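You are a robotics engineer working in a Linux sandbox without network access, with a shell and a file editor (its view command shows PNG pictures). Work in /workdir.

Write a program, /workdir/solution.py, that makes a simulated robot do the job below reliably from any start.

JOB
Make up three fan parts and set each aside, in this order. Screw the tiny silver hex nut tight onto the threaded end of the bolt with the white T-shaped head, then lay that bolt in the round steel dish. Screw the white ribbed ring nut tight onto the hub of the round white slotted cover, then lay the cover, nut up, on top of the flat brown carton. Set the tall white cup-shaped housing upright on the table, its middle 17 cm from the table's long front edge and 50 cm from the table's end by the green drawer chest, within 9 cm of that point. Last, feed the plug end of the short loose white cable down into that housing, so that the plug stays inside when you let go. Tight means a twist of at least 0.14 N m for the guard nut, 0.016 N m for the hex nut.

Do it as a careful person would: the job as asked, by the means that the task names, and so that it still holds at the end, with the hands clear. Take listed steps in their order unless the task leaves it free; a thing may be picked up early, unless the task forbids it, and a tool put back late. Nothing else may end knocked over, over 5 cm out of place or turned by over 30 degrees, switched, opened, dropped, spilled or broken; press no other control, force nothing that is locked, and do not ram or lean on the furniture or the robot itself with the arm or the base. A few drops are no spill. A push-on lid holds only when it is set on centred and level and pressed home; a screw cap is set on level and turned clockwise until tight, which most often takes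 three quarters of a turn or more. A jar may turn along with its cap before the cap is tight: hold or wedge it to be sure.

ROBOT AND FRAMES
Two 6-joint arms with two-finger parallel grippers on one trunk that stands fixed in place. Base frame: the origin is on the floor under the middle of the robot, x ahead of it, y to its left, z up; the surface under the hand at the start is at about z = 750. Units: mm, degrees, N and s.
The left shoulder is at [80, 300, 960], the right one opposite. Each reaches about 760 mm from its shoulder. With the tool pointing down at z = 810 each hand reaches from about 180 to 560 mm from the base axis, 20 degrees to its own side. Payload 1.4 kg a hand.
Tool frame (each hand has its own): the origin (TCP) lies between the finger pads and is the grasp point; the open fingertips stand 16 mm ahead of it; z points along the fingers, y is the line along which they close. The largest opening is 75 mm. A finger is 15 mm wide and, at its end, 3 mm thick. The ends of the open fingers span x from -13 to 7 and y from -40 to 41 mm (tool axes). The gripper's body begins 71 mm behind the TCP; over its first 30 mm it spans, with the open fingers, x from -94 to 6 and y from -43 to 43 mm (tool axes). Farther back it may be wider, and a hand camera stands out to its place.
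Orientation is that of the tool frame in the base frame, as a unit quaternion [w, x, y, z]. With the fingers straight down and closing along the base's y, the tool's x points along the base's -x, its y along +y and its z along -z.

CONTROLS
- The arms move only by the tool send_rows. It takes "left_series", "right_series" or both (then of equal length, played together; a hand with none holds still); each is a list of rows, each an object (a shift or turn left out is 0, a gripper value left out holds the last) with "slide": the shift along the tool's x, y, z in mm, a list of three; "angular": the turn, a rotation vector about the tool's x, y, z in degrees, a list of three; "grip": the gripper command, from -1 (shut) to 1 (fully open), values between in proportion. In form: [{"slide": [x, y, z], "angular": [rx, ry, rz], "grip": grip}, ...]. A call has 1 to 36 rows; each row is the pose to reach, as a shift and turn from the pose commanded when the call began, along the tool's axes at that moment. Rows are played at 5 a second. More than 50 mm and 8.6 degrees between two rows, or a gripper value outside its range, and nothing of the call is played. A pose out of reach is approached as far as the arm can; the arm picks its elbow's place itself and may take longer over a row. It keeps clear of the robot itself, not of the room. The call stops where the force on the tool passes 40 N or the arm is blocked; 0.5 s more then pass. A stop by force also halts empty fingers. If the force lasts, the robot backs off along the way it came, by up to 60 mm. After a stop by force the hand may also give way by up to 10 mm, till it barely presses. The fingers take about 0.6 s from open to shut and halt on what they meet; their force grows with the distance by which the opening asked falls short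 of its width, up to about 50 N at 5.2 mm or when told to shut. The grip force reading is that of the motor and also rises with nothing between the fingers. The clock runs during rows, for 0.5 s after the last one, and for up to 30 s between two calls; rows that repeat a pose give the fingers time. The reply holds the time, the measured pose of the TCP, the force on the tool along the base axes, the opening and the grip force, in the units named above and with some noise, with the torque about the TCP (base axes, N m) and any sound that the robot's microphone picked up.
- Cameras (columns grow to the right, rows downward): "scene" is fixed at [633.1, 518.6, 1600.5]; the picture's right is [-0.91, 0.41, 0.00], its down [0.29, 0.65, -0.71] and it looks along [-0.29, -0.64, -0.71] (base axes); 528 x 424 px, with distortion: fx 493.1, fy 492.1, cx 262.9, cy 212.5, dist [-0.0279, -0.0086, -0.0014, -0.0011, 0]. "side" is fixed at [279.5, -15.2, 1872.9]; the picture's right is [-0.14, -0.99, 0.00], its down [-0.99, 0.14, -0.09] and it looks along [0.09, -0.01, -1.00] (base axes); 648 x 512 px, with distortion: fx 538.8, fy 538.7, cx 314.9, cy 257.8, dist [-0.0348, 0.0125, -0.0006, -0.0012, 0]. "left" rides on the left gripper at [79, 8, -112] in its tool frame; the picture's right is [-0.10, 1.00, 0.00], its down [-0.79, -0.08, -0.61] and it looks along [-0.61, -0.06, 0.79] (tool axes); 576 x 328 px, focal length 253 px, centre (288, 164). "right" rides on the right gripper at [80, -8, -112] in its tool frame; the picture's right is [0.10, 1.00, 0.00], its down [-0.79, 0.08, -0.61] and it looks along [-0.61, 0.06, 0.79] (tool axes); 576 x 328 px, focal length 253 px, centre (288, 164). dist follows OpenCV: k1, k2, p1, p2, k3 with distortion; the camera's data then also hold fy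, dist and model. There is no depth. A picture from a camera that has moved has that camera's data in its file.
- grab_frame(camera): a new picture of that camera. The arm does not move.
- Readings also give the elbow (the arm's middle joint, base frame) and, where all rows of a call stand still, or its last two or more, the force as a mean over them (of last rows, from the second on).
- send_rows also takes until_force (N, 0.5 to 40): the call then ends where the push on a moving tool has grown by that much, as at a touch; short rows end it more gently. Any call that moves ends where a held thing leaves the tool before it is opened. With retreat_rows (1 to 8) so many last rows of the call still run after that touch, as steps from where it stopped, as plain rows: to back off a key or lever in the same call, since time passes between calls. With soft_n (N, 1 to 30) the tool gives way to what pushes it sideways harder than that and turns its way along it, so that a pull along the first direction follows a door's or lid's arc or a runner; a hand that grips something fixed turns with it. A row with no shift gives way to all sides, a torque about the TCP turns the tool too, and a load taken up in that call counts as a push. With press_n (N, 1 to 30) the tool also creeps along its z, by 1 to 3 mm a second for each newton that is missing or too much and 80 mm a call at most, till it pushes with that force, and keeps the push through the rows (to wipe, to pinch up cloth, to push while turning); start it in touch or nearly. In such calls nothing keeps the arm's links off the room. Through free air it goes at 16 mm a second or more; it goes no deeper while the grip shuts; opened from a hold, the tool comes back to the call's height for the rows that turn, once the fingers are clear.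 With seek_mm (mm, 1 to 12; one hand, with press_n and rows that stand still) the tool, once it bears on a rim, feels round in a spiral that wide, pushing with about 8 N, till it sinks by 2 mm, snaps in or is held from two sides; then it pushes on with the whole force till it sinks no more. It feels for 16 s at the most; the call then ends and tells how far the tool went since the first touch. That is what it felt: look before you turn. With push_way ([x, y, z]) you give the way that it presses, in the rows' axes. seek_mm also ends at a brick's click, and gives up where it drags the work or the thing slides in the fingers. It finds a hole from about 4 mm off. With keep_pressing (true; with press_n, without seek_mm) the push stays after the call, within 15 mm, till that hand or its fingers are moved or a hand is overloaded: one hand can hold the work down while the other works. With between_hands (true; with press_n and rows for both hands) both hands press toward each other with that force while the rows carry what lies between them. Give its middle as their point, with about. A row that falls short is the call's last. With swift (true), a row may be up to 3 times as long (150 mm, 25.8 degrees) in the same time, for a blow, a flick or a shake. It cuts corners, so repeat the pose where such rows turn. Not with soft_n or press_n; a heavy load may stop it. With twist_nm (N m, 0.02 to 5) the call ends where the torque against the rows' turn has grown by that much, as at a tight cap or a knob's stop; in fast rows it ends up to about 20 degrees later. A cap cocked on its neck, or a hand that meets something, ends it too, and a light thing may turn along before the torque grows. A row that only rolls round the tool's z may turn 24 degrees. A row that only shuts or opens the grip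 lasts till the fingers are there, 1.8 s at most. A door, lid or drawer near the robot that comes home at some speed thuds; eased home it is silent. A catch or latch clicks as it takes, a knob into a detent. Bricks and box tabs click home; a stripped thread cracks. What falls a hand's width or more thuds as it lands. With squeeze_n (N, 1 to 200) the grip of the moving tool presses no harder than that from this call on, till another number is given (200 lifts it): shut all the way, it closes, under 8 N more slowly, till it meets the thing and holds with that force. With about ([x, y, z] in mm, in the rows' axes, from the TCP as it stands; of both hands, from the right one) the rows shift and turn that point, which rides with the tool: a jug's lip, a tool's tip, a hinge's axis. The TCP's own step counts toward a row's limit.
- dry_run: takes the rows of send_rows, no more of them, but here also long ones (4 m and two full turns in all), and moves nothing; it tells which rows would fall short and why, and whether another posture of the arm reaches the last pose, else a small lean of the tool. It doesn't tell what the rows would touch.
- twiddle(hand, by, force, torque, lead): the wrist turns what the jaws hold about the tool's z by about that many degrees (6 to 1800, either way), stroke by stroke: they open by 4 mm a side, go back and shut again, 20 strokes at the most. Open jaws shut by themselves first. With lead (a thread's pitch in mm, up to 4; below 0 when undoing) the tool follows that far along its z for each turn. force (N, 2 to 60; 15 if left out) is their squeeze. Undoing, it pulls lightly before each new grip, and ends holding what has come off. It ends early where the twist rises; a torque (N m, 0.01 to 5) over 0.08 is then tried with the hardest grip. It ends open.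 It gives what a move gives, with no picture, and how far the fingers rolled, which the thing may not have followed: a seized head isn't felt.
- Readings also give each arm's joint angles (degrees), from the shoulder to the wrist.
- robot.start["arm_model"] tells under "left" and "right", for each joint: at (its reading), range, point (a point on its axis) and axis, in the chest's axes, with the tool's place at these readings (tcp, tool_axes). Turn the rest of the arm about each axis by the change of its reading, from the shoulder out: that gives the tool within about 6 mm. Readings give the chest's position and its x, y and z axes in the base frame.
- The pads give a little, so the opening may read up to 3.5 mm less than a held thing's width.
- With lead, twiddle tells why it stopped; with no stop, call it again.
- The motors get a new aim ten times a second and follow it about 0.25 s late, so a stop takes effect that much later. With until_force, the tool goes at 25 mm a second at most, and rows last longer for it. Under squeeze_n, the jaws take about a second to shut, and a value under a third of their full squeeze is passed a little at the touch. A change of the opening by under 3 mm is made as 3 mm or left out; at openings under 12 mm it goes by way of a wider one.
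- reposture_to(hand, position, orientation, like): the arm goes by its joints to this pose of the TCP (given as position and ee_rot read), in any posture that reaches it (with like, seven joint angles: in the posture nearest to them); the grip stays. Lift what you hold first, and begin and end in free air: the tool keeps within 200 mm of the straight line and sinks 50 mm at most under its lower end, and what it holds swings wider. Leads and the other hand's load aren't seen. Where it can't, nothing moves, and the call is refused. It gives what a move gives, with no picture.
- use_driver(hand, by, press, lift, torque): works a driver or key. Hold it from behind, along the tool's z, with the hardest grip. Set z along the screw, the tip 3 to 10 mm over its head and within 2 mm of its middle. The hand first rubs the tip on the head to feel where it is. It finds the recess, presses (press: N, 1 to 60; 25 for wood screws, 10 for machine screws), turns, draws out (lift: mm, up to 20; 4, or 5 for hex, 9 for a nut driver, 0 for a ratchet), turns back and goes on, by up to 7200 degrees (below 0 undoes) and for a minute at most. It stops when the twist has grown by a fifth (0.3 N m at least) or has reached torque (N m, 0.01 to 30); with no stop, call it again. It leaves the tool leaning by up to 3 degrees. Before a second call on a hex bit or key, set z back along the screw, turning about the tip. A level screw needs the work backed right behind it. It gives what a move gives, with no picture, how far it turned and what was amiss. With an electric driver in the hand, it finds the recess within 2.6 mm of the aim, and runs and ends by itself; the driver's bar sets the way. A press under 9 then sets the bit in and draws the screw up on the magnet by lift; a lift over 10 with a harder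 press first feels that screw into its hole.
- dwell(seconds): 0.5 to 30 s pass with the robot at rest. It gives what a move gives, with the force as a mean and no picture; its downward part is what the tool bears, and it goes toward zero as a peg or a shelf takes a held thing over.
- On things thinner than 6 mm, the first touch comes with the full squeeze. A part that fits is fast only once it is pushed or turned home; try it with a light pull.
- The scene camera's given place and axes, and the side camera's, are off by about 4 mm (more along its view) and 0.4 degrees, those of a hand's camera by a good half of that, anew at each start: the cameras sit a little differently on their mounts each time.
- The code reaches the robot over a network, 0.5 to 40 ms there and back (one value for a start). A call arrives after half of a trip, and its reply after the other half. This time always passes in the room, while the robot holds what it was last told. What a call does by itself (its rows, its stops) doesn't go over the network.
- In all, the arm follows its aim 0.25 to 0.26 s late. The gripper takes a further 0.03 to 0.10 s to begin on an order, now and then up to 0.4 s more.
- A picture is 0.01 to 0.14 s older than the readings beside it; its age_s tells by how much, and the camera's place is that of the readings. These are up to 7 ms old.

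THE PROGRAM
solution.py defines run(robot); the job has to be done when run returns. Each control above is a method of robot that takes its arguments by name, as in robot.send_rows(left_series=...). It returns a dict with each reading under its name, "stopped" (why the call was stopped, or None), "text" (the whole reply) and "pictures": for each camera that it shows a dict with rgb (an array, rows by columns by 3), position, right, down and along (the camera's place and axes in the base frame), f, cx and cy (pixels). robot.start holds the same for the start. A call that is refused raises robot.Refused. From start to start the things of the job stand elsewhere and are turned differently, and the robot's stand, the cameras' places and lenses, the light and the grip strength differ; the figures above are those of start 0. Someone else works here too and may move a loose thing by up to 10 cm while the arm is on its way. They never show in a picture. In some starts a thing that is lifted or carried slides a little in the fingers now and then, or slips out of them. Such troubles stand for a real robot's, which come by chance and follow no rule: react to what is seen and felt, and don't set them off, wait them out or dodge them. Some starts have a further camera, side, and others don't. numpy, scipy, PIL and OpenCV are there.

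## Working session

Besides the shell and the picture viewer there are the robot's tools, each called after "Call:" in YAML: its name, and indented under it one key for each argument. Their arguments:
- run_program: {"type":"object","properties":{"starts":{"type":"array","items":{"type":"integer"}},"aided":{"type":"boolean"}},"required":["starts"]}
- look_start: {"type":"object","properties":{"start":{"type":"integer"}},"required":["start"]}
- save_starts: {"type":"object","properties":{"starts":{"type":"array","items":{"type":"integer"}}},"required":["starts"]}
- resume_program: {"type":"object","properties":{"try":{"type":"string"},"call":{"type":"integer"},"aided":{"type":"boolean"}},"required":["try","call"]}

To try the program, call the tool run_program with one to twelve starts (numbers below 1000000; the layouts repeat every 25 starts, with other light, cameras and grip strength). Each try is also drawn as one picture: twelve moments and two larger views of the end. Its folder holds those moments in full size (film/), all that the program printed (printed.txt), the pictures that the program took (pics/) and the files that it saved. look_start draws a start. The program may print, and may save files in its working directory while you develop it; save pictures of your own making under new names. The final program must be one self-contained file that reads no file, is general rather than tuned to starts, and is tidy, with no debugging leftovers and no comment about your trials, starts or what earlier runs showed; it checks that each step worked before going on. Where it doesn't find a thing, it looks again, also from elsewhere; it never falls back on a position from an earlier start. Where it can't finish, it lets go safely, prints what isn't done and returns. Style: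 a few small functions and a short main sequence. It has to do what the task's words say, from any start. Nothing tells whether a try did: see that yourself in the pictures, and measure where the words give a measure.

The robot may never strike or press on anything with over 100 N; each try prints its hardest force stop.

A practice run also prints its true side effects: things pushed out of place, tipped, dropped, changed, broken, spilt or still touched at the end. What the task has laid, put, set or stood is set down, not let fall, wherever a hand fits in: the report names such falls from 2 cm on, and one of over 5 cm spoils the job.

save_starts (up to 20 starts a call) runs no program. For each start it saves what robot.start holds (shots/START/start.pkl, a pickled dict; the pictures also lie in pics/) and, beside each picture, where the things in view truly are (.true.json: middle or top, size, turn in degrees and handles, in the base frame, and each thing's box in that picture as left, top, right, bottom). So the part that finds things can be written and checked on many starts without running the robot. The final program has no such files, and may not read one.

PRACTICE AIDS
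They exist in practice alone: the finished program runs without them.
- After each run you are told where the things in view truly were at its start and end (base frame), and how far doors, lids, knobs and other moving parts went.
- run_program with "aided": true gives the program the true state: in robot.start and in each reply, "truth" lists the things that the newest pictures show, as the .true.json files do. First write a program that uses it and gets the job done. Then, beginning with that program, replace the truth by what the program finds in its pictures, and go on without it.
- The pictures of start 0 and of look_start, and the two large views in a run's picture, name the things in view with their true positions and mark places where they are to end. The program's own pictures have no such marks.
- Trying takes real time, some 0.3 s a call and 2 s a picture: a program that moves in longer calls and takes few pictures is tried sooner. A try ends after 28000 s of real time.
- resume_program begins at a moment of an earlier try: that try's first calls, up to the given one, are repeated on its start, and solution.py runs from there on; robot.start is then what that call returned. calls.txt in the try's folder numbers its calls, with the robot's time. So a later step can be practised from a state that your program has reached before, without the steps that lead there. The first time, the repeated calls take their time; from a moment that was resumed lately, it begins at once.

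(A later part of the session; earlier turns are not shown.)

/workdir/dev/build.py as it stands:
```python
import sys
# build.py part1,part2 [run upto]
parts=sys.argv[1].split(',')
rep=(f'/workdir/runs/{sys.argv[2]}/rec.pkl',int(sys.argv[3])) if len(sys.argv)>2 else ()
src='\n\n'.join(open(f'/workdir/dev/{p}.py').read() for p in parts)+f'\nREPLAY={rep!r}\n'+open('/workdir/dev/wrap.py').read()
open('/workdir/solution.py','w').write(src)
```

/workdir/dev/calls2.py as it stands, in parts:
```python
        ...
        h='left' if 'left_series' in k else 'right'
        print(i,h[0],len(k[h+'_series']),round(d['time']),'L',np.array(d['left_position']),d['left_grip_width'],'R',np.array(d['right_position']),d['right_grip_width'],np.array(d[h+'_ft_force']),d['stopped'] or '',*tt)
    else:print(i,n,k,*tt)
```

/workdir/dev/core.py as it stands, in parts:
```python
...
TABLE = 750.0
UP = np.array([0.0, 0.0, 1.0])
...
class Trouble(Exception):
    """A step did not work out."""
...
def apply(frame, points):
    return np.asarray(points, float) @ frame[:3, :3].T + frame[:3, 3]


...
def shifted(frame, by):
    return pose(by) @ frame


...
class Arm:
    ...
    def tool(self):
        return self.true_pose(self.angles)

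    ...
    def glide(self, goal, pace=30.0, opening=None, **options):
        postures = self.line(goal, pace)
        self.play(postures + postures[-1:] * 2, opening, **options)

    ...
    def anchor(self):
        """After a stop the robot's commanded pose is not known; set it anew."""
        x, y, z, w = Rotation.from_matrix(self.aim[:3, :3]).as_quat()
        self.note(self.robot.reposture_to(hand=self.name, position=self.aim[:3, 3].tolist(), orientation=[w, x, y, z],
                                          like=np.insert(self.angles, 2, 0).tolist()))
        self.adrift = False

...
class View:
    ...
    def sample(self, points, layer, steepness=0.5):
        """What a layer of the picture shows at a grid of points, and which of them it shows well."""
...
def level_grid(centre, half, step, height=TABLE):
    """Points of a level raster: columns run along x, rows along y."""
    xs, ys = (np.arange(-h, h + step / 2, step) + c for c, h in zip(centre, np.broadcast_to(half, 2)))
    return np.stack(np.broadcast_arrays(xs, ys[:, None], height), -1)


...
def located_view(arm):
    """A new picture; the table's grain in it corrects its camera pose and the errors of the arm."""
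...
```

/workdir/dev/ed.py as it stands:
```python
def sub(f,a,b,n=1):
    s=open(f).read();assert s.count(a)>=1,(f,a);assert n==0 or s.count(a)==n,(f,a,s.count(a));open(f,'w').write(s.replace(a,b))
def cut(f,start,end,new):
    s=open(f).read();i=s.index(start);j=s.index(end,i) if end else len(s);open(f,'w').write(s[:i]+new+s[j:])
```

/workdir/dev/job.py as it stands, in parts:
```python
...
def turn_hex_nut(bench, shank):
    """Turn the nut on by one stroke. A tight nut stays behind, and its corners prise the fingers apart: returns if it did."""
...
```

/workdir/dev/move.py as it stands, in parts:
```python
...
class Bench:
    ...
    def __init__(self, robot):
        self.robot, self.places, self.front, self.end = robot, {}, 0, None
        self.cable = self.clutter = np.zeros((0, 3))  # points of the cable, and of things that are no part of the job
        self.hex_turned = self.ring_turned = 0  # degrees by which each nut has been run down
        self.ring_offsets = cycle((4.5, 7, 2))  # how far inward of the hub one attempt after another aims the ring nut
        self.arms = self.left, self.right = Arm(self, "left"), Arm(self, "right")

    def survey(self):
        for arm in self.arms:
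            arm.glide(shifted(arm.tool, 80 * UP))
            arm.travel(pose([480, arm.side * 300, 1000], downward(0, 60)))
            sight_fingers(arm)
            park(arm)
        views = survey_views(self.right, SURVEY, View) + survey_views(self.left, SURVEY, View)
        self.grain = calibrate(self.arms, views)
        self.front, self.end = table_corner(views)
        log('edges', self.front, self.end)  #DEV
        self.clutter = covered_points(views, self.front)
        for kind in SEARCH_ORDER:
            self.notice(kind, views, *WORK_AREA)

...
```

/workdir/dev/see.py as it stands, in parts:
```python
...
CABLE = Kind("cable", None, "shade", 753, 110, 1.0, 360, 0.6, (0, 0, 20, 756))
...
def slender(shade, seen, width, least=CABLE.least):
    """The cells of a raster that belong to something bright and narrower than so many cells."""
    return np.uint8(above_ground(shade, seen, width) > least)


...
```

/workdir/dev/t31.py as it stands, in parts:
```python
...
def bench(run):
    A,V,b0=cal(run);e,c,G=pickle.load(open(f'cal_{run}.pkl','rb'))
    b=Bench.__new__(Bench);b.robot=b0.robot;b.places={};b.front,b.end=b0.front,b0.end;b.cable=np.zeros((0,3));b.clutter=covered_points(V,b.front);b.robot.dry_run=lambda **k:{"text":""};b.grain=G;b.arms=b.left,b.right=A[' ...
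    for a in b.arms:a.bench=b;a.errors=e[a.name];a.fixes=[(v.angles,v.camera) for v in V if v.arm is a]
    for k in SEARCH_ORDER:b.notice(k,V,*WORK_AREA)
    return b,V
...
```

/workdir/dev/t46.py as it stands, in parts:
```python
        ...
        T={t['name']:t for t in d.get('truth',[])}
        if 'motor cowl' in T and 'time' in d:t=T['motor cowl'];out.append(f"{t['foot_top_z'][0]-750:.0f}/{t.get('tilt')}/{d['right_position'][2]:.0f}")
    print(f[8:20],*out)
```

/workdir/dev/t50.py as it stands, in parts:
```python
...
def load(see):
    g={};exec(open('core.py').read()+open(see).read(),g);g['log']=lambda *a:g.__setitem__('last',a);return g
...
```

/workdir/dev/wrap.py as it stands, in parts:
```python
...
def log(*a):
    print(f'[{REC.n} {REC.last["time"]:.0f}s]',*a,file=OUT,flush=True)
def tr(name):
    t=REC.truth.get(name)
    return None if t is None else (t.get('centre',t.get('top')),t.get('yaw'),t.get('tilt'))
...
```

```bash
cd /workdir/dev; awk '{printf "%s:%s:%s ", $1,$2,substr($4,1,4)} NF>4{print ""; print "   >>", $0}' ../runs/043_start252/calls.txt | cut -c1-2600 | head -c 9000; sed -n 915,955p ../solution.py
```

```text
1:1.6:send 2:5.7:send 3:7.3:send 4:7.3:grab 5:9.1:send 6:9.1:grab 7:10.9:send 8:10.9:grab 9:12.9:send 10:16.9:send 11:18.4:send 12:22.4:send 13:24.0:send 14:24.0:grab 15:25.8:send 16:25.8:grab 17:27.6:send 18:27.6:grab 19:29.6:send 20:33.6:send 21:36.3:send 22:36.4:grab 23:40.4:send 24:40.4:grab 25:43.6:send 26:43.6:grab 27:47.6:send 28:47.6:grab 29:51.2:send 30:51.3:grab 31:54.5:send 32:54.5:grab 33:58.7:send 34:58.7:grab 35:62.3:send 36:62.4:grab 37:64.9:send 38:65.0:grab 39:68.8:send 40:68.8:grab 41:73.8:send 42:73.8:grab 43:80.1:send 44:80.1:grab 45:83.9:send 46:83.9:grab 47:87.5:send 48:90.3:send 49:90.3:grab 50:94.3:send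 51:94.3:grab 52:97.5:send 53:97.6:grab 54:101.6:send 55:101.6:grab 56:105.2:send 57:105.3:grab 58:108.5:send 59:108.5:grab 60:112.7:send 61:112.7:grab 62:116.3:send 63:116.4:grab 64:119.0:send 65:119.0:grab 66:122.8:send 67:122.8:grab 68:127.8:send 69:127.9:grab 70:134.1:send 71:134.1:grab 72:137.9:send 73:138.0:grab 74:141.6:send 75:176.5:send 76:176.6:grab 77:180.2:send 78:181.8:send 79:185.1:send 80:188.5:send 81:190.2:send 82:192.0:send 83:194.1:send 84:199.4:send 85:204.0:send 86:204.0:grab 87:206.8:send 88:208.5:send 89:211.9:send 90:213.9:send 91:215.6:send 92:217.8:send 93:221.8:send 94:221.8:dry_ 95:221.9:dry_ 96:228.3:send 97:231.7:send 98:234.7:send 99:234.7:grab 100:237.9:send 101:238.0:grab 102:242.8:send 103:242.8:grab 104:246.0:send 105:246.1:grab 106:250.1:send 107:253.4:send 108:256.8:send 109:260.1:send 110:263.5:send 111:268.3:send 112:270.9:send 113:273.0:send 114:274.8:send 115:275.8:send 116:279.3:send 117:282.7:send 118:284.8:send 119:287.4:send 120:292.2:send 121:293.9:send 122:294.9:send 123:298.7:send 124:302.0:send 125:304.2:send 126:306.7:send 127:311.5:send 128:313.3:send 129:314.2:send 130:318.0:send 131:321.4:send 132:323.5:send 133:325.9:send 134:330.7:send 135:332.4:send 136:333.4:send 137:336.9:send 138:340.3:send 139:342.5:send 140:344.8:send 141:349.6:send 142:351.4:send 143:352.3:send 144:356.2:send 145:359.6:send 146:362.9:send 147:365.3:send 148:367.8:send 149:372.6:send 150:374.4:send 151:375.3:send 152:378.9:send 153:382.2:send 154:384.6:send 155:387.1:send 156:391.9:send 157:393.7:send 158:394.6:send 159:398.5:send 160:401.9:send 161:404.2:send 162:406.6:send 163:411.4:send 164:413.1:send 165:414.3:send 166:417.9:send 167:421.2:send 168:423.6:send 169:426.1:send 170:430.9:send 171:432.7:send 172:433.9:send 173:437.4:send 174:440.8:send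 175:443.1:send 176:445.5:send 177:450.3:send 178:452.1:send 179:453.2:send 180:457.1:send 181:460.4:send 182:462.8:send 183:465.2:send 184:469.9:send 185:471


def grasps(arm, kind, place, lean):
    """Tool poses that grip a thing, the handiest first."""
    grip, yaw, outward = GRIPS[kind], bearing(place[:3, 0]), arm.outward(place)
    yaws = wrapped(np.arange(0, 360, grip.step) + yaw + 30 * (kind is HEX_NUT) - outward) + outward
    for way in sorted(yaws, key=lambda way: abs(way - outward))[:7]:
        point = np.r_[place[:2, 3], grip.height + place[2, 3] - kind.height]
        if kind is not HOUSING:
            yield pose(point, downward(way, lean)) @ pose(-PAD)
        for side in (90, -90) if kind is HOUSING else ():
            if 55 < abs(wrapped(way + side - yaw)) < 130:  # plain wall, away from the bulge and the notch
                yield pose(point + 58 * heading(way + side), downward(way, lean)) @ pose(-PAD)


def releases(arm, place, grasp, target):
    """Tool poses that set a thing, gripped so, down at a point."""
    for swerve in (0, 25, -25, 50, -50, 80, -80, 105, -105):
        spin = arm.outward(pose(target)) + swerve - bearing(-grasp[:3, 0])
        yield pose(target, turn([0, 0, spin])) @ pose(-place[:3, 3]) @ grasp


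def upright_grasp(arm, kind, place):
    """A grasp with the fingers straight down; a bolt's shank points away from the camera."""
    frames = (frame for frame in grasps(arm, kind, place, 0) if kind is not BOLT or frame[:3, 0] @ place[:3, 0] < 0)
    return first_clear(arm, frames, (HOVER, -8))


def land(arm, grasp, tolerance):
    """Come down onto a grasp; where the joints' friction leaves the hand beside it, do so again with an offset."""
    offset = -3 * heading(arm.outward(grasp))
    arm.glide(shifted(grasp, 15 * UP), 15)
    for _ in range(3):
        arm.settle(shifted(grasp, offset + 7 * UP), tolerance / 2, 2)
        arm.glide(shifted(grasp, offset - 5 * UP), 3)
        miss = gap(grasp, arm.tool)[:3]
        if norm(miss[:2]) < tolerance:
            break
        offset = offset + miss * [0.7, 0.7, 0]
```

View /workdir/runs/043_start252/film.png

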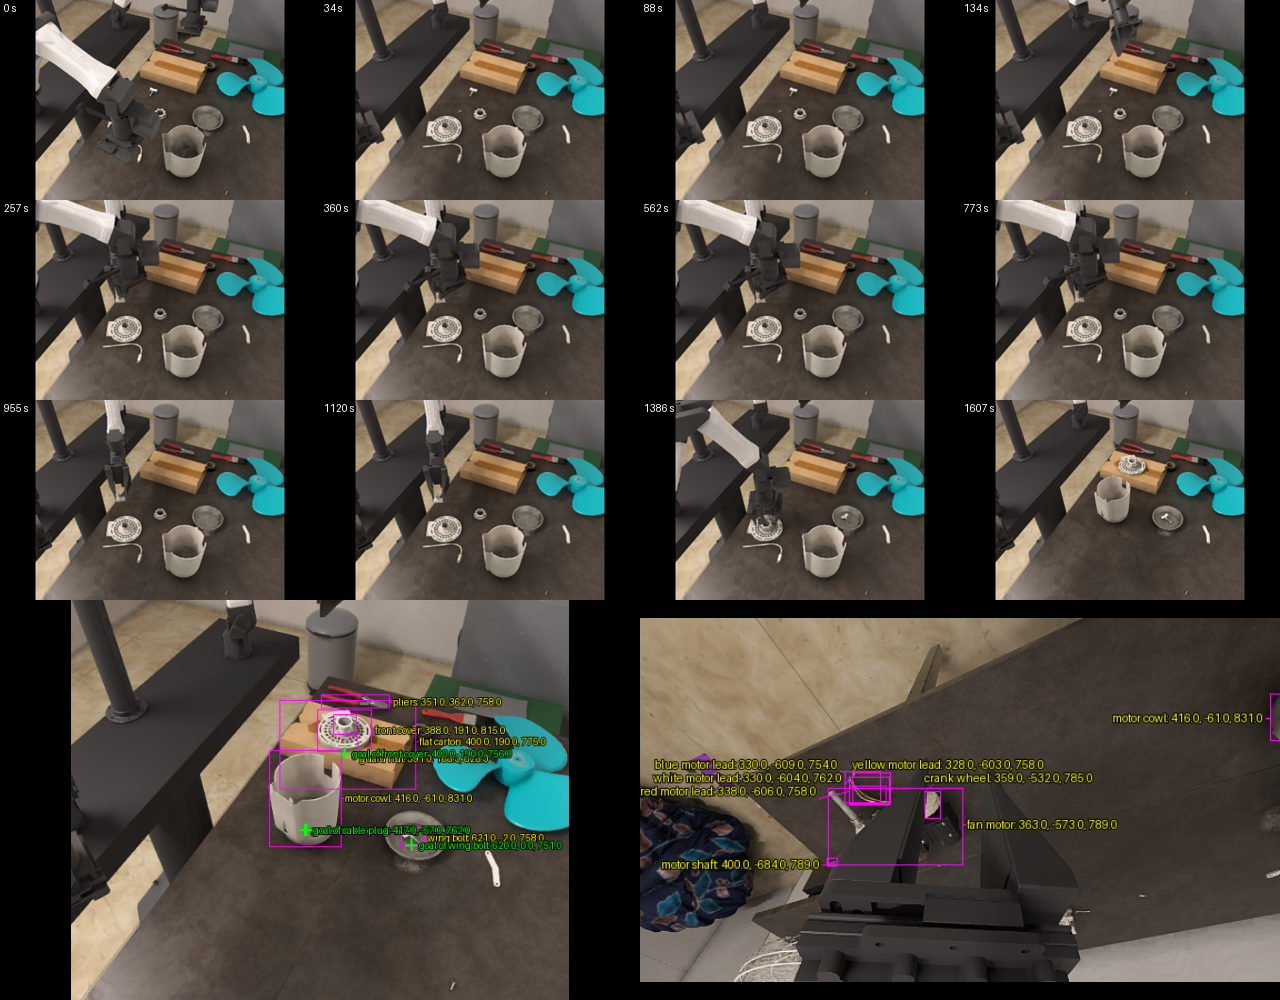

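```bash
cd /workdir/dev; python3 - <<'EOF'
for r in ('043_start252','042_start236'):
    L=[l.split() for l in open(f'../runs/{r}/calls.txt')]
    print(r); out=[];t0=0
    for l in L:
        n,t=int(l[0]),float(l[1])
        if 180<n<(520 if r[-1]=='2' else 330): out.append(f"{n}{'' if l[3]=='send_rows' else l[3][0].upper()}:{t-t0:.1f}")
        t0=t
    print(' '.join(out))
EOF
grep -n "def play" -A34 ../solution.py
```

```text
043_start252
181:3.3 182:2.4 183:2.4 184:4.7 185:1.8 186:1.2 187:3.5 188:3.4 189:2.3 190:2.4 191:4.8 192:1.7 193:1.2 194:3.8 195:3.3 196:2.4 197:2.5 198:4.8 199:1.8 200:1.1 201:3.8 202:3.4 203:3.3 204:2.4 205:2.7 206:4.8 207:1.8 208:1.1 209:3.6 210:3.4 211:2.3 212:2.6 213:4.8 214:1.7 215:1.2 216:3.6 217:3.3 218:3.4 219:2.3 220:2.6 221:1.1 222:1.2 223:1.2 224:1.2 225:1.2 226:1.1 227:1.2 228:1.2 229:2.0 230:1.1 231:3.6 232:3.4 233:3.3 234:2.4 235:2.7 236:1.2 237:1.4 238:1.1 239:1.2 240:1.1 241:1.2 242:1.1 243:1.2 244:1.7 245:1.2 246:3.8 247:3.3 248:2.4 249:2.5 250:1.2 251:1.1 252:1.2 253:1.2 254:1.1 255:1.2 256:1.1 257:1.2 258:1.7 259:1.2 260:3.6 261:3.3 262:3.4 263:2.3 264:2.4 265:1.6 266:1.8 267:1.1 268:1.0 269:3.3 270:3.4 271:2.3 272:2.4 273:1.1 274:1.7 275:1.7 276:2.0 277:3.8 278R:0.7 279:6.4 280R:0.8 281:4.4 282:1.8 283:2.5 284:1.2 285:1.7 286:2.2 287:5.0 288:5.0 289G:0.1 290:3.3 291:1.7 292:3.4 293:3.4 294:1.9 295:1.8 296:2.1 297D:0.1 298D:0.0 299:6.1 300:3.4 301:3.5 302G:0.1 303:3.2 304G:0.0 305:4.8 306G:0.1 307:3.1 308G:0.1 309:1.7 310:0.7 311:1.2 312:3.3 313:2.4 314:2.5 315:1.2 316:1.7 317:1.7 318:1.2 319:1.3 320:3.4 321:3.3 322:2.4 323:2.5 324:1.2 325:2.2 326:1.8 327:1.9 328:3.8 329R:0.8 330:6.4 331R:0.7 332:4.4 333:1.8 334:2.5 335:1.2 336:1.7 337:2.2 338:5.0 339:5.1 340G:0.0 341:3.4 342:1.7 343:3.4 344:3.3 345:2.0 346:1.7 347:2.2 348D:0.1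 349D:0.0 350:6.1 351:3.3 352:3.4 353G:0.0 354:3.2 355G:0.1 356:4.8 357G:0.0 358:3.2 359G:0.0 360:1.7 361:1.0 362:1.1 363:3.4 364:2.3 365:3.0 366:1.2 367:1.2 368:1.7 369:1.2 370:1.4 371:3.3 372:2.4 373:2.3 374:1.2 375:1.6 376:1.8 377:1.9 378:3.8 379R:0.8 380:6.4 381R:0.7 382:4.4 383:1.8 384:2.6 385:1.1 386:1.8 387:2.1 388:5.0 389:5.1 390G:0.0 391:3.6 392:1.5 393:3.4 394:1.7 395:1.8 396:2.1 397D:0.1 398D:0.0 399:6.1 400:3.4 401:3.5 402G:0.1 403:3.2 404G:0.0 405:4.8 406G:0.1 407:3.2 408G:0.0 409:1.9 410:1.0 411:1.2 412:3.4 413:2.3 414:2.6 415:1.1 416:1.2 417:1.7 418:1.2 419:1.4 420:3.3 421:2.4 422:2.5 423:1.2 424:1.6 425:1.0 426:1.7 427:2.0 428:3.7 429R:0.8 430:6.4 431R:0.8 432:4.4 433:1.8 434:2.5 435:1.2 436:1.7 437:2.2 438:5.0 439:5.0 440G:0.1 441:3.4 442:1.7 443:3.4 444:1.8 445:1.7 446:2.1 447D:0.1 448D:0.1 449:6.0 450:3.4 451:3.3 452G:0.1 453:3.2 454G:0.0 455:4.8 456G:0.0 457:3.2 458G:0.1 459:1.9 460:0.9 461:1.2 462:3.3 463:2.4 464:2.5 465:1.2 466:1.1 467:1.8 468:1.2 469:1.3 470:3.4 471:2.3 472:2.6 473:1.1 474:1.7 475:1.7 476:1.9 477:3.8 478R:0.8 479:6.4 480R:0.8 481:4.4 482:1.7 483:2.6 484:1.2 485:1.7 486:2.2 487:5.2 488:5.2 489G:0.1 490:3.5 491:1.8 492:3.3 493:1.8 494:1.7 495:2.2 496D:0.0 497D:0.1 498:6.0 499:3.4 500:3.4 501G:0.0 502:3.2 503G:0.0 504:4.9 505G:0.0 506:3.2 507G:0.0 508:1.9 509:0.9 510:1.2 511:3.3 512:2.4 513:2.5 514:1.2 515:1.7 516:1.2 517:0.9 518:3.4 519:2.4
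042_start236
181:2.3 182:2.4 183:4.8 184:1.7 185:1.1 186:3.6 187:3.3 188:2.4 189:2.5 190:4.8 191:1.7 192:1.2 193:3.5 194:3.3 195:2.4 196:2.5 197:4.8 198:1.7 199:1.2 200:3.5 201:3.4 202:2.3 203:2.5 204:4.8 205:1.8 206:1.1 207:3.7 208:3.4 209:2.3 210:2.6 211:4.7 212:1.8 213:1.2 214:3.6 215:3.3 216:2.4 217:2.7 218:1.1 219:1.2 220:1.1 221:1.1 222:1.2 223:1.2 224:1.3 225:1.1 226:1.7 227:1.2 228:3.7 229:3.4 230:2.3 231:2.6 232:1.1 233:1.1 234:1.2 235:1.1 236:1.2 237:1.1 238:1.1 239:1.2 240:1.7 241:1.1 242:3.6 243:3.3 244:2.4 245:2.5 246:1.3 247:1.2 248:1.1 249:1.1 250:1.2 251:1.1 252:1.1 253:1.2 254:1.7 255:1.2 256:3.7 257:3.4 258:2.3 259:2.5 260:1.2 261:1.4 262:1.8 263:1.9 264:3.6 265R:0.7 266:6.0 267R:0.7 268:4.0 269:1.7 270:2.6 271:1.1 272:1.8 273:2.1 274:4.8 275:4.8 276G:0.0 277:3.7 278:1.5 279:3.3 280:2.0 281:1.7 282:2.2 283D:0.0 284D:0.0 285:5.9 286:3.3 287:3.4 288G:0.0 289:3.2 290G:0.0 291:4.8 292G:0.0 293:3.2 294G:0.0 295:1.9 296:0.8 297:1.1 298:3.3 299:2.4 300:2.5 301:1.7 302:1.8 303:1.1 304:0.9 305:3.4 306:2.3 307:2.6 308:1.6 309:1.1 310:1.8 311:1.9 312:4.2 313:6.3 314G:0.0 315:2.0 316:2.5 317:1.2 318:1.7 319:2.2 320G:0.0 321:2.5 322G:0.0 323:6.2 324:4.0 325G:0.1 326:4.0 327G:0.0 328:4.2 329G:0.1
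183:    def play(self, postures, opening=None, **options):
184-        """Send the joints through these postures, one a row."""
185-        grip = {} if opening is None else {"grip": float(np.clip(opening / 37.5 - 1, -1, 1))}
186-        for first in range(0, len(postures), 36):
187-            aims = [self.chain(angles)[0] for angles in postures[first:first + 36]]
188-            reply = self.robot.send_rows(**{self.name + "_series": [{**self.row(aim), **grip} for aim in aims]}, **options)
189-            stop = reply["stopped"] or next((line for line in reply["text"].splitlines() if "out of reach" in line), None)
190-            for arm in self.bench.arms:
191-                arm.note(reply)
192-                if stop:
193-                    arm.aim, arm.adrift = arm.reading, True
194-            if stop:
195-                raise Trouble(stop)
196-            self.aim = aims[-1]
197-
198-    def between(self, start, end, pace=40.0):
199-        """Postures along a joint move, each within a row's reach of the one before."""
200-        count = 1
201-        while True:
202-            postures = np.linspace(start, end, count + 1)
203-            frames = [self.chain(angles)[0] for angles in postures]
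204-            steps = np.array([gap(a, b) for a, b in zip(frames, frames[1:])])
205-            excess = max(norm(steps[:, :3], axis=1).max() / pace, norm(steps[:, 3:], axis=1).max() / 8,
206-                         abs(end - start)[:5].max() / count / 7)
207-            if excess <= 1:
208-                return list(postures[1:])
209-            count = max(count + 1, int(count * excess))
210-
211-    def reach(self, goal, seed=None):
212-        angles = self.solve(goal, seed, margin=0.35)
213-        if angles is None:
214-            raise Trouble(f"the {self.name} arm can't reach {goal[:3, 3].round()}")
215-        return angles
216-
217-    def line(self, goal, pace):
```

```bash
cd /workdir/dev; cp job.py job_v9.py; cp move.py move_v9.py; grep -n "def grip_cable" -A24 job.py; grep -n "def fit_hex_nut" -A20 job.py; grep -n "def anchor" -A14 core.py; grep -n "def travel" -A22 core.py
```

```text
358:def grip_cable(arm, grasp, place):
359-    hover(arm, grasp, GRIPS[CABLE].opening)
360-    grid = apply(place, level_grid((0, 0), (20, 34), 1, 0))
361-    across = slender(*located_view(arm).sample(grid, CABLE.layer), 19, 0.35)[:, 14:27].mean(1)
362-    log('cable there', np.nonzero(across > 0.5)[0] - 34)  #DEV
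363-    if across.max() < 0.5:
364-        raise Trouble("the cable is no longer where it was")
365-    aside = place[:3, 1] * min(np.nonzero(across > 0.5)[0] - 34, key=abs)
366-    grasp, place = shifted(grasp, aside), shifted(place, aside)
367-    land(arm, grasp, 4)
368-    arm.grip(0, squeeze_n=200)
369-    log('holding cable', arm.opening)  #DEV
370-    if not GRIPS[CABLE].least < arm.opening < GRIPS[CABLE].most:
371-        raise Trouble("the fingers missed the cable")
372-    arm.load = Load(CABLE, inverse(arm.tool) @ place, arm.tool, np.zeros((1, 4)))
373-    del arm.bench.places[CABLE]
374-    arm.bench.cable = np.zeros((0, 3))
375-    arm.glide(shifted(grasp, HOVER * UP), 12)
376-
377-
378-def cable_release(arm, held):
379-    """The pose at which a hand leaves the cable stretched out on the open table, or None."""
380-    middle = np.array([arm.bench.front + 135, arm.bench.end - 790, CABLE.height])
381-    frames = (pose(middle + 80 * heading(way), turn([0, 0, way])) @ inverse(held) for way in (-90, 90, -120, 120, 180))
382-    return first_clear(arm, frames, (HOVER, -8))
117:def fit_hex_nut(bench):
118-    left, right = bench.arms
119-    loose = not bench.hex_turned and bench.finds(HEX_NUT)
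120-    take(left, BOLT)
121-    if loose:
122-        take(right, HEX_NUT)
123-    park(right)
124-    present_bolt(bench)
125-    shank = start_hex_nut(bench) if loose else sight_shank(bench, NUT_PADS)[0]
126-    for _ in range(26):
127-        if turn_hex_nut(bench, shank) and turn_hex_nut(bench, shank):
128-            back_off(right)
129-            log('done', tr('hex nut'), tr('wing bolt'))  #DEV
130-            return
131-    raise Trouble("the hex nut does not get tight")
132-
133-
134-def back_off(arm):
135-    """Open the fingers and draw the hand back."""
136-    arm.grip(min(arm.opening + 22, 75))
137-    here = arm.aimed
283:    def anchor(self):
284-        """After a stop the robot's commanded pose is not known; set it anew."""
285-        x, y, z, w = Rotation.from_matrix(self.aim[:3, :3]).as_quat()
286-        self.note(self.robot.reposture_to(hand=self.name, position=self.aim[:3, 3].tolist(), orientation=[w, x, y, z],
287-                                          like=np.insert(self.angles, 2, 0).tolist()))
288-        self.adrift = False
289-
290-    def fit_errors(self):
291-        """Fit the errors to the camera poses that were measured, trusting the newest most."""
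292-        def misfit(errors):
293-            misses = np.array([gap(seen, self.true_pose(angles, errors) @ self.mount) for angles, seen in self.fixes])
294-            misses[-1] *= 4
295-            return np.r_[(misses / SLACK).ravel(), (errors - self.USUAL_ERRORS) / self.ERROR_SPREAD]
296-        self.errors = least_squares(misfit, self.errors, x_scale=self.ERROR_SPREAD, max_nfev=4).x
297-
262:    def travel(self, goal, opening=None):
263-        """Go to a pose by the joints, with the arm raised on the way as far as it takes to clear everything."""
264-        start, end = self.angles_at(self.aim), self.reach(goal)
265-        others = self.other.spheres(self.other.angles)
266-        def room(angles):
267-            own = self.spheres(angles)[:, None]
268-            return min(self.clearance(angles), (norm(own[..., :3] - others[:, :3], axis=2) - own[..., 3] - others[:, 3]).min())
269-        enough, routes = min(30, room(start) - 3, room(end) - 3), []
270-        for rise, fall in ((0, 0), (8, 8), (16, 0), (0, 16), (16, 16), (26, 26), (38, 38)):
271-            stations = [start, start - [0, rise, 0, 0, 0, 0], end - [0, fall, 0, 0, 0, 0], end]
272-            route = [angles for a, b in zip(stations, stations[1:]) for angles in self.between(a, b)]
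273-            route = list(uniform_filter1d([start] + route + [end] * 3, 4, axis=0, mode="nearest"))
274-            routes.append((min(map(room, route)), route))
275-            if routes[-1][0] > enough:
276-                break
277-        _, route = max(routes, key=lambda entry: entry[0])
278-        if _ < enough: log('tight route', self.name, _, enough)  #DEV
279-        self.play(route, opening)
280-        if self.adrift:
281-            self.anchor()
282-
283-    def anchor(self):
284-        """After a stop the robot's commanded pose is not known; set it anew."""
```

```bash
cd /workdir/dev; cat > e_19.py <<'EOF'
from ed import sub
sub('job.py', """    grid = apply(place, level_grid((0, 0), (20, 34), 1, 0))
    across = slender(*located_view(arm).sample(grid, CABLE.layer), 19, 0.35)[:, 14:27].mean(1)
    log('cable there', np.nonzero(across > 0.5)[0] - 34)  #DEV
    if across.max() < 0.5:
        raise Trouble("the cable is no longer where it was")
    aside = place[:3, 1] * min(np.nonzero(across > 0.5)[0] - 34, key=abs)
""", """    grid = apply(place, level_grid((0, 0), (46, 34), 1, 0))
    cable = slender(*located_view(arm).sample(grid, CABLE.layer), 19, 0.35)
    inner = cable * cv2.erode(cv2.dilate(cable, np.ones((13, 1))), np.ones((1, 25)), borderValue=0)  # it goes on both ways
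    cv2.imwrite(f'cable_{REC.n}.png', cv2.resize(100 * cable + 150 * inner, None, fx=4, fy=4))  #DEV
    if not inner.any():
        raise Trouble("the cable is no longer where it was")
    aside = min(grid[inner > 0] - place[:3, 3], key=norm)
    log('cable there', place[:3, 3], place[:3, :3].T @ aside, tr('white cable'), tr('cable plug'))  #DEV
""")
sub('job.py', """    for _ in range(26):
        if turn_hex_nut(bench, shank) and turn_hex_nut(bench, shank):
""", """    for _ in range(32):
        bench.hex_stayed = bench.hex_stayed + 1 if turn_hex_nut(bench, shank) else 0
        if bench.hex_stayed >= 2:
""")
sub('move.py', """        self.ring_offsets =""", """        self.hex_stayed = 0  # strokes in a row in which the hex nut stayed behind
        self.ring_offsets =""")
EOF
python3 e_19.py
cat > x8.py <<'EOF'
# resume an unaided try at the cable
_Bench=Bench
class Bench(_Bench):
    def __init__(s,robot):
        import pickle
        st=dict(robot.start);ref=pickle.load(open('/workdir/shots/3/start.pkl','rb'))
        for k in ('arm_model','chest position'): st.setdefault(k,ref[k])
        st['pictures']={n:robot.grab_frame(camera=n)['pictures'][n] for n in ('left','right')}
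        robot.start=st
        _Bench.__init__(s,robot)
        for arm in s.arms: arm.anchor()
STEPS={feed_cable:'cable'}
EOF
python3 build.py core,see,move,job,x8
```

```text
(no output)
```

Call:
resume_program:
  try: "043_start253"
  call: 463
  aided: true

```text
start 253: the program ran to its end; ended at 1082 s after 19 calls; force stops 0; side effects: none; picture: runs/044_start253/film.png
truly, at the start (base frame, mm): wing bolt middle [410.0, 141.0, 755.0], turned 0.0 degrees; steel screw dish top [670.0, 100.0, 751.0], turned -90.0 degrees; front cover middle [350.0, -72.0, 765.0], turned 107.0 degrees; flat carton middle [450.0, 290.0, 775.0], turned 0.0 degrees; motor cowl middle [646.0, -122.0, 831.0], turned -150.0 degrees; table's front leaf top [410.0, 70.0, 750.0], turned -90.0 degrees; cable plug middle [322.0, -183.0, 756.0], turned -132.0 degrees; crank wheel middle [409.0, -432.0, 785.0], turned to 0.0 degrees (shut 0.0, open 360.0); pliers middle [401.0, 462.0, 758.0], turned 0.0 degrees; fan motor middle [413.0, -473.0, 789.0], turned -90.0 degrees; white cable middle [261.0, -248.0, 720.0]; white motor lead middle [380.0, -504.0, 762.0]; yellow motor lead middle [378.0, -503.0, 758.0]; red motor lead middle [388.0, -506.0, 758.0]; blue motor lead middle [380.0, -509.0, 754.0]; insulating tape middle [590.0, 410.0, 759.0], turned -90.0 degrees
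truly, at the end (base frame, mm): wing bolt middle [666.0, 97.0, 757.0], turned 75.0 degrees; steel screw dish top [670.0, 100.0, 751.0], turned -90.0 degrees; front cover middle [437.0, 291.0, 815.0], turned 101.0 degrees; flat carton middle [450.0, 290.0, 775.0], turned 0.0 degrees; motor cowl middle [452.0, 40.0, 831.0], turned -131.0 degrees; table's front leaf top [410.0, 70.0, 750.0], turned -90.0 degrees; cable plug middle [417.0, -167.0, 757.0], turned -90.0 degrees; crank wheel middle [409.0, -432.0, 785.0], turned to 0.0 degrees (shut 0.0, open 360.0); pliers middle [401.0, 462.0, 758.0], turned 0.0 degrees; white motor lead middle [380.0, -504.0, 762.0]; yellow motor lead middle [378.0, -503.0, 758.0]; blue motor lead middle [380.0, -509.0, 754.0]; red motor lead middle [388.0, -506.0, 758.0]; guard nut middle [438.0, 286.0, 828.0], turned -6.0 degrees; fan motor middle [413.0, -473.0, 789.0], turned -90.0 degrees; white cable middle [415.0, -266.0, 764.0]
truly, parts that move: crank wheel turns from 0 (shut) to 360 (open) degrees: 0 at the start, 0 to 0 on the way, 0 at the end
survey: the left arm can't reach [ 232.  436. 1046.]
survey: the left arm can't reach [ 230.  421. 1045.]
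Not done: cable
```

```bash
cd /workdir/dev; python3 - <<'EOF'
import pickle,glob
z=[(round(s['left_position'][2]),round(s['right_position'][2])) for s in (pickle.load(open(f,'rb')) for f in sorted(glob.glob('/workdir/shots/*/start.pkl')))]
print(sorted(set(z)))
from ed import sub
sub('move.py',"            arm.glide(shifted(arm.tool, 80 * UP))\n","            if arm.tool[2, 3] < TABLE + 180:\n                arm.glide(shifted(arm.tool, 80 * UP))\n")
EOF
grep -n "^def park" -A10 move.py; python3 build.py core,see,move,job,x8
```

```text
[(884, 884), (885, 883), (885, 884), (885, 885), (886, 884), (886, 885), (887, 885), (888, 884), (888, 885), (889, 885), (890, 884), (891, 885), (893, 888), (895, 884), (899, 884)]
13:def park(arm):
14-    """Draw an arm back and aside; what it holds stays over the table."""
15-    x, y = (max(arm.bench.front + 60, 230), 350) if arm.load else (230, 420)
16-    rest = pose([x, arm.side * y, 965], downward(arm.side * 30))
17-    if norm(gap(rest, arm.tool)) > 25:
18-        arm.travel(rest)
19-
20-
21-def survey_views(arm, stations, picture):
22-    views = []
23-    for x, y, z, yaw, ahead, aside in stations:
```

Call:
resume_program:
  try: "043_start253"
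  call: 463
  aided: true

```text
start 253: the program ran to its end; ended at 1374 s after 143 calls; force stops 0; side effects: none; picture: runs/045_start253/film.png
truly, at the start (base frame, mm): wing bolt middle [410.0, 141.0, 755.0], turned 0.0 degrees; steel screw dish top [670.0, 100.0, 751.0], turned -90.0 degrees; front cover middle [350.0, -72.0, 765.0], turned 107.0 degrees; flat carton middle [450.0, 290.0, 775.0], turned 0.0 degrees; motor cowl middle [646.0, -122.0, 831.0], turned -150.0 degrees; table's front leaf top [410.0, 70.0, 750.0], turned -90.0 degrees; cable plug middle [322.0, -183.0, 756.0], turned -132.0 degrees; crank wheel middle [409.0, -432.0, 785.0], turned to 0.0 degrees (shut 0.0, open 360.0); pliers middle [401.0, 462.0, 758.0], turned 0.0 degrees; fan motor middle [413.0, -473.0, 789.0], turned -90.0 degrees; white cable middle [261.0, -248.0, 720.0]; white motor lead middle [380.0, -504.0, 762.0]; yellow motor lead middle [378.0, -503.0, 758.0]; red motor lead middle [388.0, -506.0, 758.0]; blue motor lead middle [380.0, -509.0, 754.0]; insulating tape middle [590.0, 410.0, 759.0], turned -90.0 degrees
truly, at the end (base frame, mm): wing bolt middle [666.0, 97.0, 757.0], turned 75.0 degrees; steel screw dish top [670.0, 100.0, 751.0], turned -90.0 degrees; front cover middle [437.0, 291.0, 815.0], turned 101.0 degrees; flat carton middle [450.0, 290.0, 775.0], turned 0.0 degrees; motor cowl middle [384.0, 49.0, 831.0], turned -140.0 degrees; table's front leaf top [410.0, 70.0, 750.0], turned -90.0 degrees; cable plug middle [363.0, 72.0, 773.0], turned -36.0 degrees; crank wheel middle [409.0, -432.0, 785.0], turned to 0.0 degrees (shut 0.0, open 360.0); white motor lead middle [380.0, -504.0, 762.0]; yellow motor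 lead middle [378.0, -503.0, 758.0]; red motor lead middle [388.0, -506.0, 758.0]; blue motor lead middle [380.0, -509.0, 754.0]; pliers middle [401.0, 462.0, 758.0], turned 0.0 degrees; fan motor middle [413.0, -473.0, 789.0], turned -90.0 degrees; guard nut middle [438.0, 286.0, 828.0], turned -6.0 degrees; motor shaft middle [450.0, -584.0, 789.0], turned to -0.1 degrees (shut 0.0, open 360.0)
truly, parts that move: crank wheel turns from 0 (shut) to 360 (open) degrees: 0 at the start, 0 to 0 on the way, 0 at the end; motor shaft turns from 0 (shut) to 360 (open) degrees: -0.1 at the start, -0.1 to -0.1 on the way, -0.1 at the end
The job is done.
```

```bash
cd /workdir/dev; cat ../runs/045_start253/out.txt | cut -c1-220; ls ../runs/045_start253; python3 - <<'EOF'
import pickle,numpy as np
s,C=pickle.load(open('/workdir/runs/045_start253/rec.pkl','rb'))
last=None
for i,(n,k,d) in enumerate(C):
    t={x['name']:x for x in d.get('truth',[]) or []}
    c=t.get('motor cowl')
    if i>78 and n!='dry_run': print(i+1,n[:4],d.get('time'),d.get('right_position'),d.get('right_ft_force'),d.get('right_grip_width'),c and (c['centre'],c['tilt']),t.get('cable plug',{}).get('centre'))
EOF
```

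```text
[76 1195s] edges 201.0 535.0
[76 1195s] carton [306.36 328.   800.  ] 93.0 0.58
[76 1195s] housing [518.36  59.54 898.  ] 234.5 0.61
[76 1195s] cover [457.05 302.69 762.  ] 0 0.61
[76 1195s] dish [654.98  86.62 768.  ] 0 0.75
[76 1195s] ring nut [693.35 105.72 763.5 ] 35.5 0.42
[76 1195s] bolt [ 467.73 -541.    761.  ] 141.5 0.61
[76 1195s] hex nut [ 787.02 -168.7   754.7 ] 29.0 0.69
[76 1195s] line 45 [ 400.64 -163.15  753.  ] [ 411.57 -380.    753.  ] 9.8 [5.57 5.94]
[78 1230s] located 102 [-1.3  -0.95 -1.97 -0.35  0.06 -0.3 ]
[78 1230s] housing [518.1   60.87 898.  ] 234.5 0.59
[80 1234s] located 45 [-0.23 -2.44  1.36  0.01 -0.01 -0.04]
[80 1234s] housing [519.08  60.58 898.  ] 236.0 0.52
[85 1248s] landed [2.64 2.94 5.44]
[86 1249s] holding housing 2.2
[90 1257s] set down housing [ 1.99  1.64 -1.89  0.57 -0.16 -0.21] [2.3 2.6 7.7]
[96 1265s] located 264 [ 0.2   1.43 -1.37 -0.    0.16  0.28]
[96 1265s] housing [374.53  43.31 898.  ] 208.5 0.61
[98 1270s] located 446 [ 0.11  0.36 -1.8   0.05 -0.01  0.12]
[98 1270s] line 40 [ 400.66 -161.93  753.  ] [ 410.31 -354.09  753.  ] 9.0 [5.37 5.6 ]
[100 1276s] located 135 [-1.52  1.88  2.6  -0.09 -0.16 -0.07]
[100 1276s] cable there [ 402.92 -330.37  753.  ] [-12. -11.   0.] ([415.0, -266.0, 764.0], None, None) ([417.0, -167.0, 757.0], -90.0, 90)
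[103 1284s] landed [ 2.   -0.17 -1.64]
[104 1286s] holding cable 1.9
[114 1301s] plug tip 715 [ 384.12 -246.6   944.22] [ 0.87 22.09 -0.  ] [ 372.46 -318.14 1099.22] ([400.0, -254.0, 978.0], -96.0, 91)
[114 1301s] over 34 [ 374.53   43.31 1102.  ] ([400.0, -254.0, 978.0], -96.0, 91) ([385.0, 49.0, 831.0], -142.0, 0)
[117 1306s] housing [371.61  44.15 898.  ] 220.0 0.62
[119 1317s] low [388.24  30.1  892.01] 2.1 ([362.0, 72.0, 774.0], -44.0, 91)
[124 1326s] located 245 [-0.85 -0.55 -0.97 -0.02  0.05  0.18]
[124 1326s] housing [373.82  44.36 898.  ] 208.5 0.51
[126 1331s] located 360 [ 0.61  0.11 -0.62  0.09  0.04  0.08]
[128 1336s] located 340 [ 0.61  0.69  1.03 -0.03  0.08 -0.22]
[130 1341s] located 282 [-0.54 -1.11 -0.09 -0.07  0.09 -0.12]
[132 1346s] located 413 [-0.58 -0.12 -0.09 -0.08  0.03  0.27]
[134 1350s] located 502 [ 0.58 -0.15  0.06 -0.05  0.03  0.05]
[136 1355s] located 450 [-0.8  -0.45 -0.19  0.   -0.08 -0.17]
[138 1360s] located 391 [-0.08  1.39 -1.    0.09 -0.1   0.09]
[140 1365s] located 340 [ 0.64  0.74  0.38 -0.05  0.18 -0.21]
[142 1370s] located 466 [-0.32  0.16 -0.51 -0.04 -0.05  0.14]
[143 1374s] end ([363.0, 72.0, 773.0], -36.0, 83) ([384.0, 49.0, 831.0], -140.0, 0)
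cable_100.png
calls.txt
film
film.png
out.txt
pics
printed.txt
rec.pkl
solution.py
80 grab None None None None ([531.0, 68.0, 831.0], 0) [417.0, -167.0, 757.0]
81 send 1237.2 [461.1, 81.3, 969.9] [-1.3, -1.9, -0.1] 43.8 ([531.0, 68.0, 831.0], 0) [417.0, -167.0, 757.0]
82 send 1238.9 [479.1, 110.2, 921.6] [-5.7, -5.6, -1.5] 43.8 ([531.0, 68.0, 831.0], 0) [417.0, -167.0, 757.0]
83 send 1242.3 [477.2, 108.8, 906.0] [0.0, 0.7, -0.3] 43.8 ([531.0, 68.0, 831.0], 0) [417.0, -167.0, 757.0]
84 send 1245.7 [476.9, 109.1, 907.2] [-2.6, -2.2, -0.9] 43.8 ([531.0, 68.0, 831.0], 0) [417.0, -167.0, 757.0]
85 send 1247.6 [476.9, 109.2, 896.6] [2.3, 2.2, 0.2] 43.8 ([531.0, 68.0, 831.0], 0) [417.0, -167.0, 757.0]
86 send 1249.4 [477.2, 109.1, 896.8] [-2.5, -2.9, 0.2] 2.2 ([524.0, 65.0, 832.0], 2) [417.0, -167.0, 757.0]
87 send 1250.9 [477.6, 109.7, 923.4] [-6.7, -5.8, -1.8] 2.2 ([524.0, 65.0, 858.0], 2) [417.0, -167.0, 757.0]
88 send 1253.7 [330.5, 91.3, 909.4] [3.8, 4.7, -1.0] 1.8 ([378.0, 41.0, 842.0], 4) [417.0, -167.0, 757.0]
89 send 1254.9 [330.1, 91.2, 904.8] [0.6, 0.9, -0.4] 1.6 ([378.0, 41.0, 838.0], 4) [417.0, -167.0, 757.0]
90 send 1257.4 [330.5, 92.6, 898.4] [2.3, 2.6, 7.7] 1.6 ([379.0, 43.0, 833.0], 5) [417.0, -167.0, 757.0]
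91 send 1258.6 [330.9, 92.4, 898.7] [-1.5, -1.2, 2.5] 1.6 ([379.0, 43.0, 833.0], 5) [417.0, -167.0, 757.0]
92 send 1260.3 [332.2, 94.4, 900.0] [-0.6, 0.8, 0.4] 21.6 ([385.0, 49.0, 831.0], 0) [417.0, -167.0, 757.0]
93 send 1262.5 [332.6, 94.2, 948.1] [0.0, 0.4, -2.4] 21.6 ([385.0, 49.0, 831.0], 0) [417.0, -167.0, 757.0]
95 send 1265.4 [324.3, -5.6, 1027.7] [-0.1, 1.5, -1.0] 21.6 ([385.0, 49.0, 831.0], 0) [417.0, -167.0, 757.0]
96 grab None None None None ([385.0, 49.0, 831.0], 0) [417.0, -167.0, 757.0]
97 send 1270.3 [351.3, -269.5, 1014.4] [1.5, 0.2, 0.4] 21.6 ([385.0, 49.0, 831.0], 0) [417.0, -167.0, 757.0]
98 grab None None None None ([385.0, 49.0, 831.0], 0) [417.0, -167.0, 757.0]
99 send 1275.9 [424.7, -322.0, 834.1] [-1.5, -0.4, 1.6] 31.7 ([385.0, 49.0, 831.0], 0) [417.0, -167.0, 757.0]
100 grab None None None None ([385.0, 49.0, 831.0], 0) [417.0, -167.0, 757.0]
101 send 1278.6 [410.5, -315.3, 784.5] [-1.1, -0.3, 1.8] 31.7 ([385.0, 49.0, 831.0], 0) [417.0, -167.0, 757.0]
102 send 1281.9 [404.2, -315.1, 772.9] [-0.8, -0.2, -0.9] 31.7 ([385.0, 49.0, 831.0], 0) [417.0, -167.0, 757.0]
103 send 1283.9 [406.7, -315.3, 768.2] [-1.0, -0.2, 5.0] 31.7 ([385.0, 49.0, 831.0], 0) [417.0, -167.0, 757.0]
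104 send 1285.8 [405.5, -315.4, 768.1] [-3.2, -0.1, 5.2] 1.9 ([385.0, 49.0, 831.0], 0) [409.0, -171.0, 757.0]
105 send 1288.0 [405.9, -315.7, 822.2] [0.2, 0.2, -1.6] 1.9 ([385.0, 49.0, 831.0], 0) [417.0, -185.0, 756.0]
106 send 1291.6 [341.9, -415.2, 1115.0] [0.7, -0.1, -1.3] 1.8 ([385.0, 49.0, 831.0], 0) [371.0, -362.0, 974.0]
107 send 1293.2 [341.7, -415.2, 1115.0] [1.0, 0.4, -1.9] 1.8 ([385.0, 49.0, 831.0], 0) [369.0, -360.0, 975.0]
108 grab None None None None ([385.0, 49.0, 831.0], 0) [369.0, -360.0, 975.0]
109 send 1295.4 [334.4, -366.9, 1120.4] [0.9, -0.7, 1.7] 1.8 ([385.0, 49.0, 831.0], 0) [358.0, -315.0, 981.0]
110 send 1296.9 [334.4, -366.9, 1120.4] [1.3, 0.0, 2.9] 1.8 ([385.0, 49.0, 831.0], 0) [357.0, -311.0, 982.0]
111 grab None None None None ([385.0, 49.0, 831.0], 0) [357.0, -311.0, 982.0]
112 send 1299.3 [393.3, -312.6, 1116.2] [-2.0, -0.7, -2.4] 1.8 ([385.0, 49.0, 831.0], 0) [400.0, -255.0, 977.0]
113 send 1300.9 [393.4, -312.6, 1116.3] [-2.0, -1.3, -2.4] 1.8 ([385.0, 49.0, 831.0], 0) [400.0, -254.0, 978.0]
114 grab None None None None ([385.0, 49.0, 831.0], 0) [400.0, -254.0, 978.0]
115 send 1304.7 [433.7, 3.1, 1120.7] [-3.0, -3.9, -4.1] 1.8 ([385.0, 49.0, 831.0], 0) [393.0, 36.0, 979.0]
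116 send 1306.3 [433.5, 3.1, 1120.6] [-4.4, -3.7, -3.4] 1.8 ([385.0, 49.0, 831.0], 0) [391.0, 36.0, 980.0]
117 grab None None None None ([385.0, 49.0, 831.0], 0) [391.0, 36.0, 980.0]
118 send 1311.7 [434.9, 5.1, 1008.4] [2.4, 2.9, 1.7] 1.8 ([385.0, 49.0, 831.0], 0) [393.0, 37.0, 867.0]
119 send 1316.8 [398.3, 50.3, 908.5] [2.0, 0.1, 1.3] 2.1 ([385.0, 49.0, 831.0], 0) [362.0, 72.0, 774.0]
120 send 1318.6 [398.2, 50.0, 908.0] [0.0, 0.1, 1.5] 30.1 ([385.0, 49.0, 831.0], 0) [364.0, 72.0, 773.0]
121 send 1322.1 [397.7, 48.2, 1022.8] [0.9, -0.5, -2.2] 30.1 ([384.0, 49.0, 831.0], 0) [363.0, 72.0, 773.0]
123 send 1326.4 [320.4, -2.7, 1035.0] [-2.6, -2.4, -3.0] 30.1 ([384.0, 49.0, 831.0], 0) [363.0, 72.0, 773.0]
124 grab None None None None ([384.0, 49.0, 831.0], 0) [363.0, 72.0, 773.0]
125 send 1331.4 [321.4, -293.8, 967.8] [3.2, 0.3, 1.5] 30.1 ([384.0, 49.0, 831.0], 0) [363.0, 72.0, 773.0]
126 grab None None None None ([384.0, 49.0, 831.0], 0) [363.0, 72.0, 773.0]
127 send 1336.4 [271.3, -326.2, 972.1] [2.0, -0.6, 0.5] 30.1 ([384.0, 49.0, 831.0], 0) [363.0, 72.0, 773.0]
128 grab None None None None ([384.0, 49.0, 831.0], 0) [363.0, 72.0, 773.0]
129 send 1340.6 [339.7, -116.9, 970.7] [-2.6, -2.3, -1.3] 30.1 ([384.0, 49.0, 831.0], 0) [363.0, 72.0, 773.0]
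130 grab None None None None ([384.0, 49.0, 831.0], 0) [363.0, 72.0, 773.0]
131 send 1345.6 [271.1, -93.4, 969.9] [-1.3, 0.1, 0.0] 30.1 ([384.0, 49.0, 831.0], 0) [363.0, 72.0, 773.0]
132 grab None None None None ([384.0, 49.0, 831.0], 0) [363.0, 72.0, 773.0]
133 send 1350.3 [356.4, -146.8, 972.9] [1.2, 1.6, 0.7] 30.1 ([384.0, 49.0, 831.0], 0) [363.0, 72.0, 773.0]
134 grab None None None None ([384.0, 49.0, 831.0], 0) [363.0, 72.0, 773.0]
135 send 1354.8 [445.2, -129.5, 976.4] [-4.1, -1.1, -1.1] 30.1 ([384.0, 49.0, 831.0], 0) [363.0, 72.0, 773.0]
136 grab None None None None ([384.0, 49.0, 831.0], 0) [363.0, 72.0, 773.0]
137 send 1360.2 [442.3, -323.0, 973.7] [2.1, 0.7, 1.0] 30.1 ([384.0, 49.0, 831.0], 0) [363.0, 72.0, 773.0]
138 grab None None None None ([384.0, 49.0, 831.0], 0) [363.0, 72.0, 773.0]
139 send 1364.9 [209.3, -129.8, 968.2] [2.4, 2.1, 1.1] 30.1 ([384.0, 49.0, 831.0], 0) [363.0, 72.0, 773.0]
140 grab None None None None ([384.0, 49.0, 831.0], 0) [363.0, 72.0, 773.0]
141 send 1369.5 [416.0, -189.9, 1049.8] [-6.1, -1.4, -5.4] 30.1 ([384.0, 49.0, 831.0], 0) [363.0, 72.0, 773.0]
142 grab None None None None ([384.0, 49.0, 831.0], 0) [363.0, 72.0, 773.0]
143 send 1374.5 [250.3, -429.5, 970.2] [1.8, -0.5, 0.5] 30.1 ([384.0, 49.0, 831.0], 0) [363.0, 72.0, 773.0]
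```

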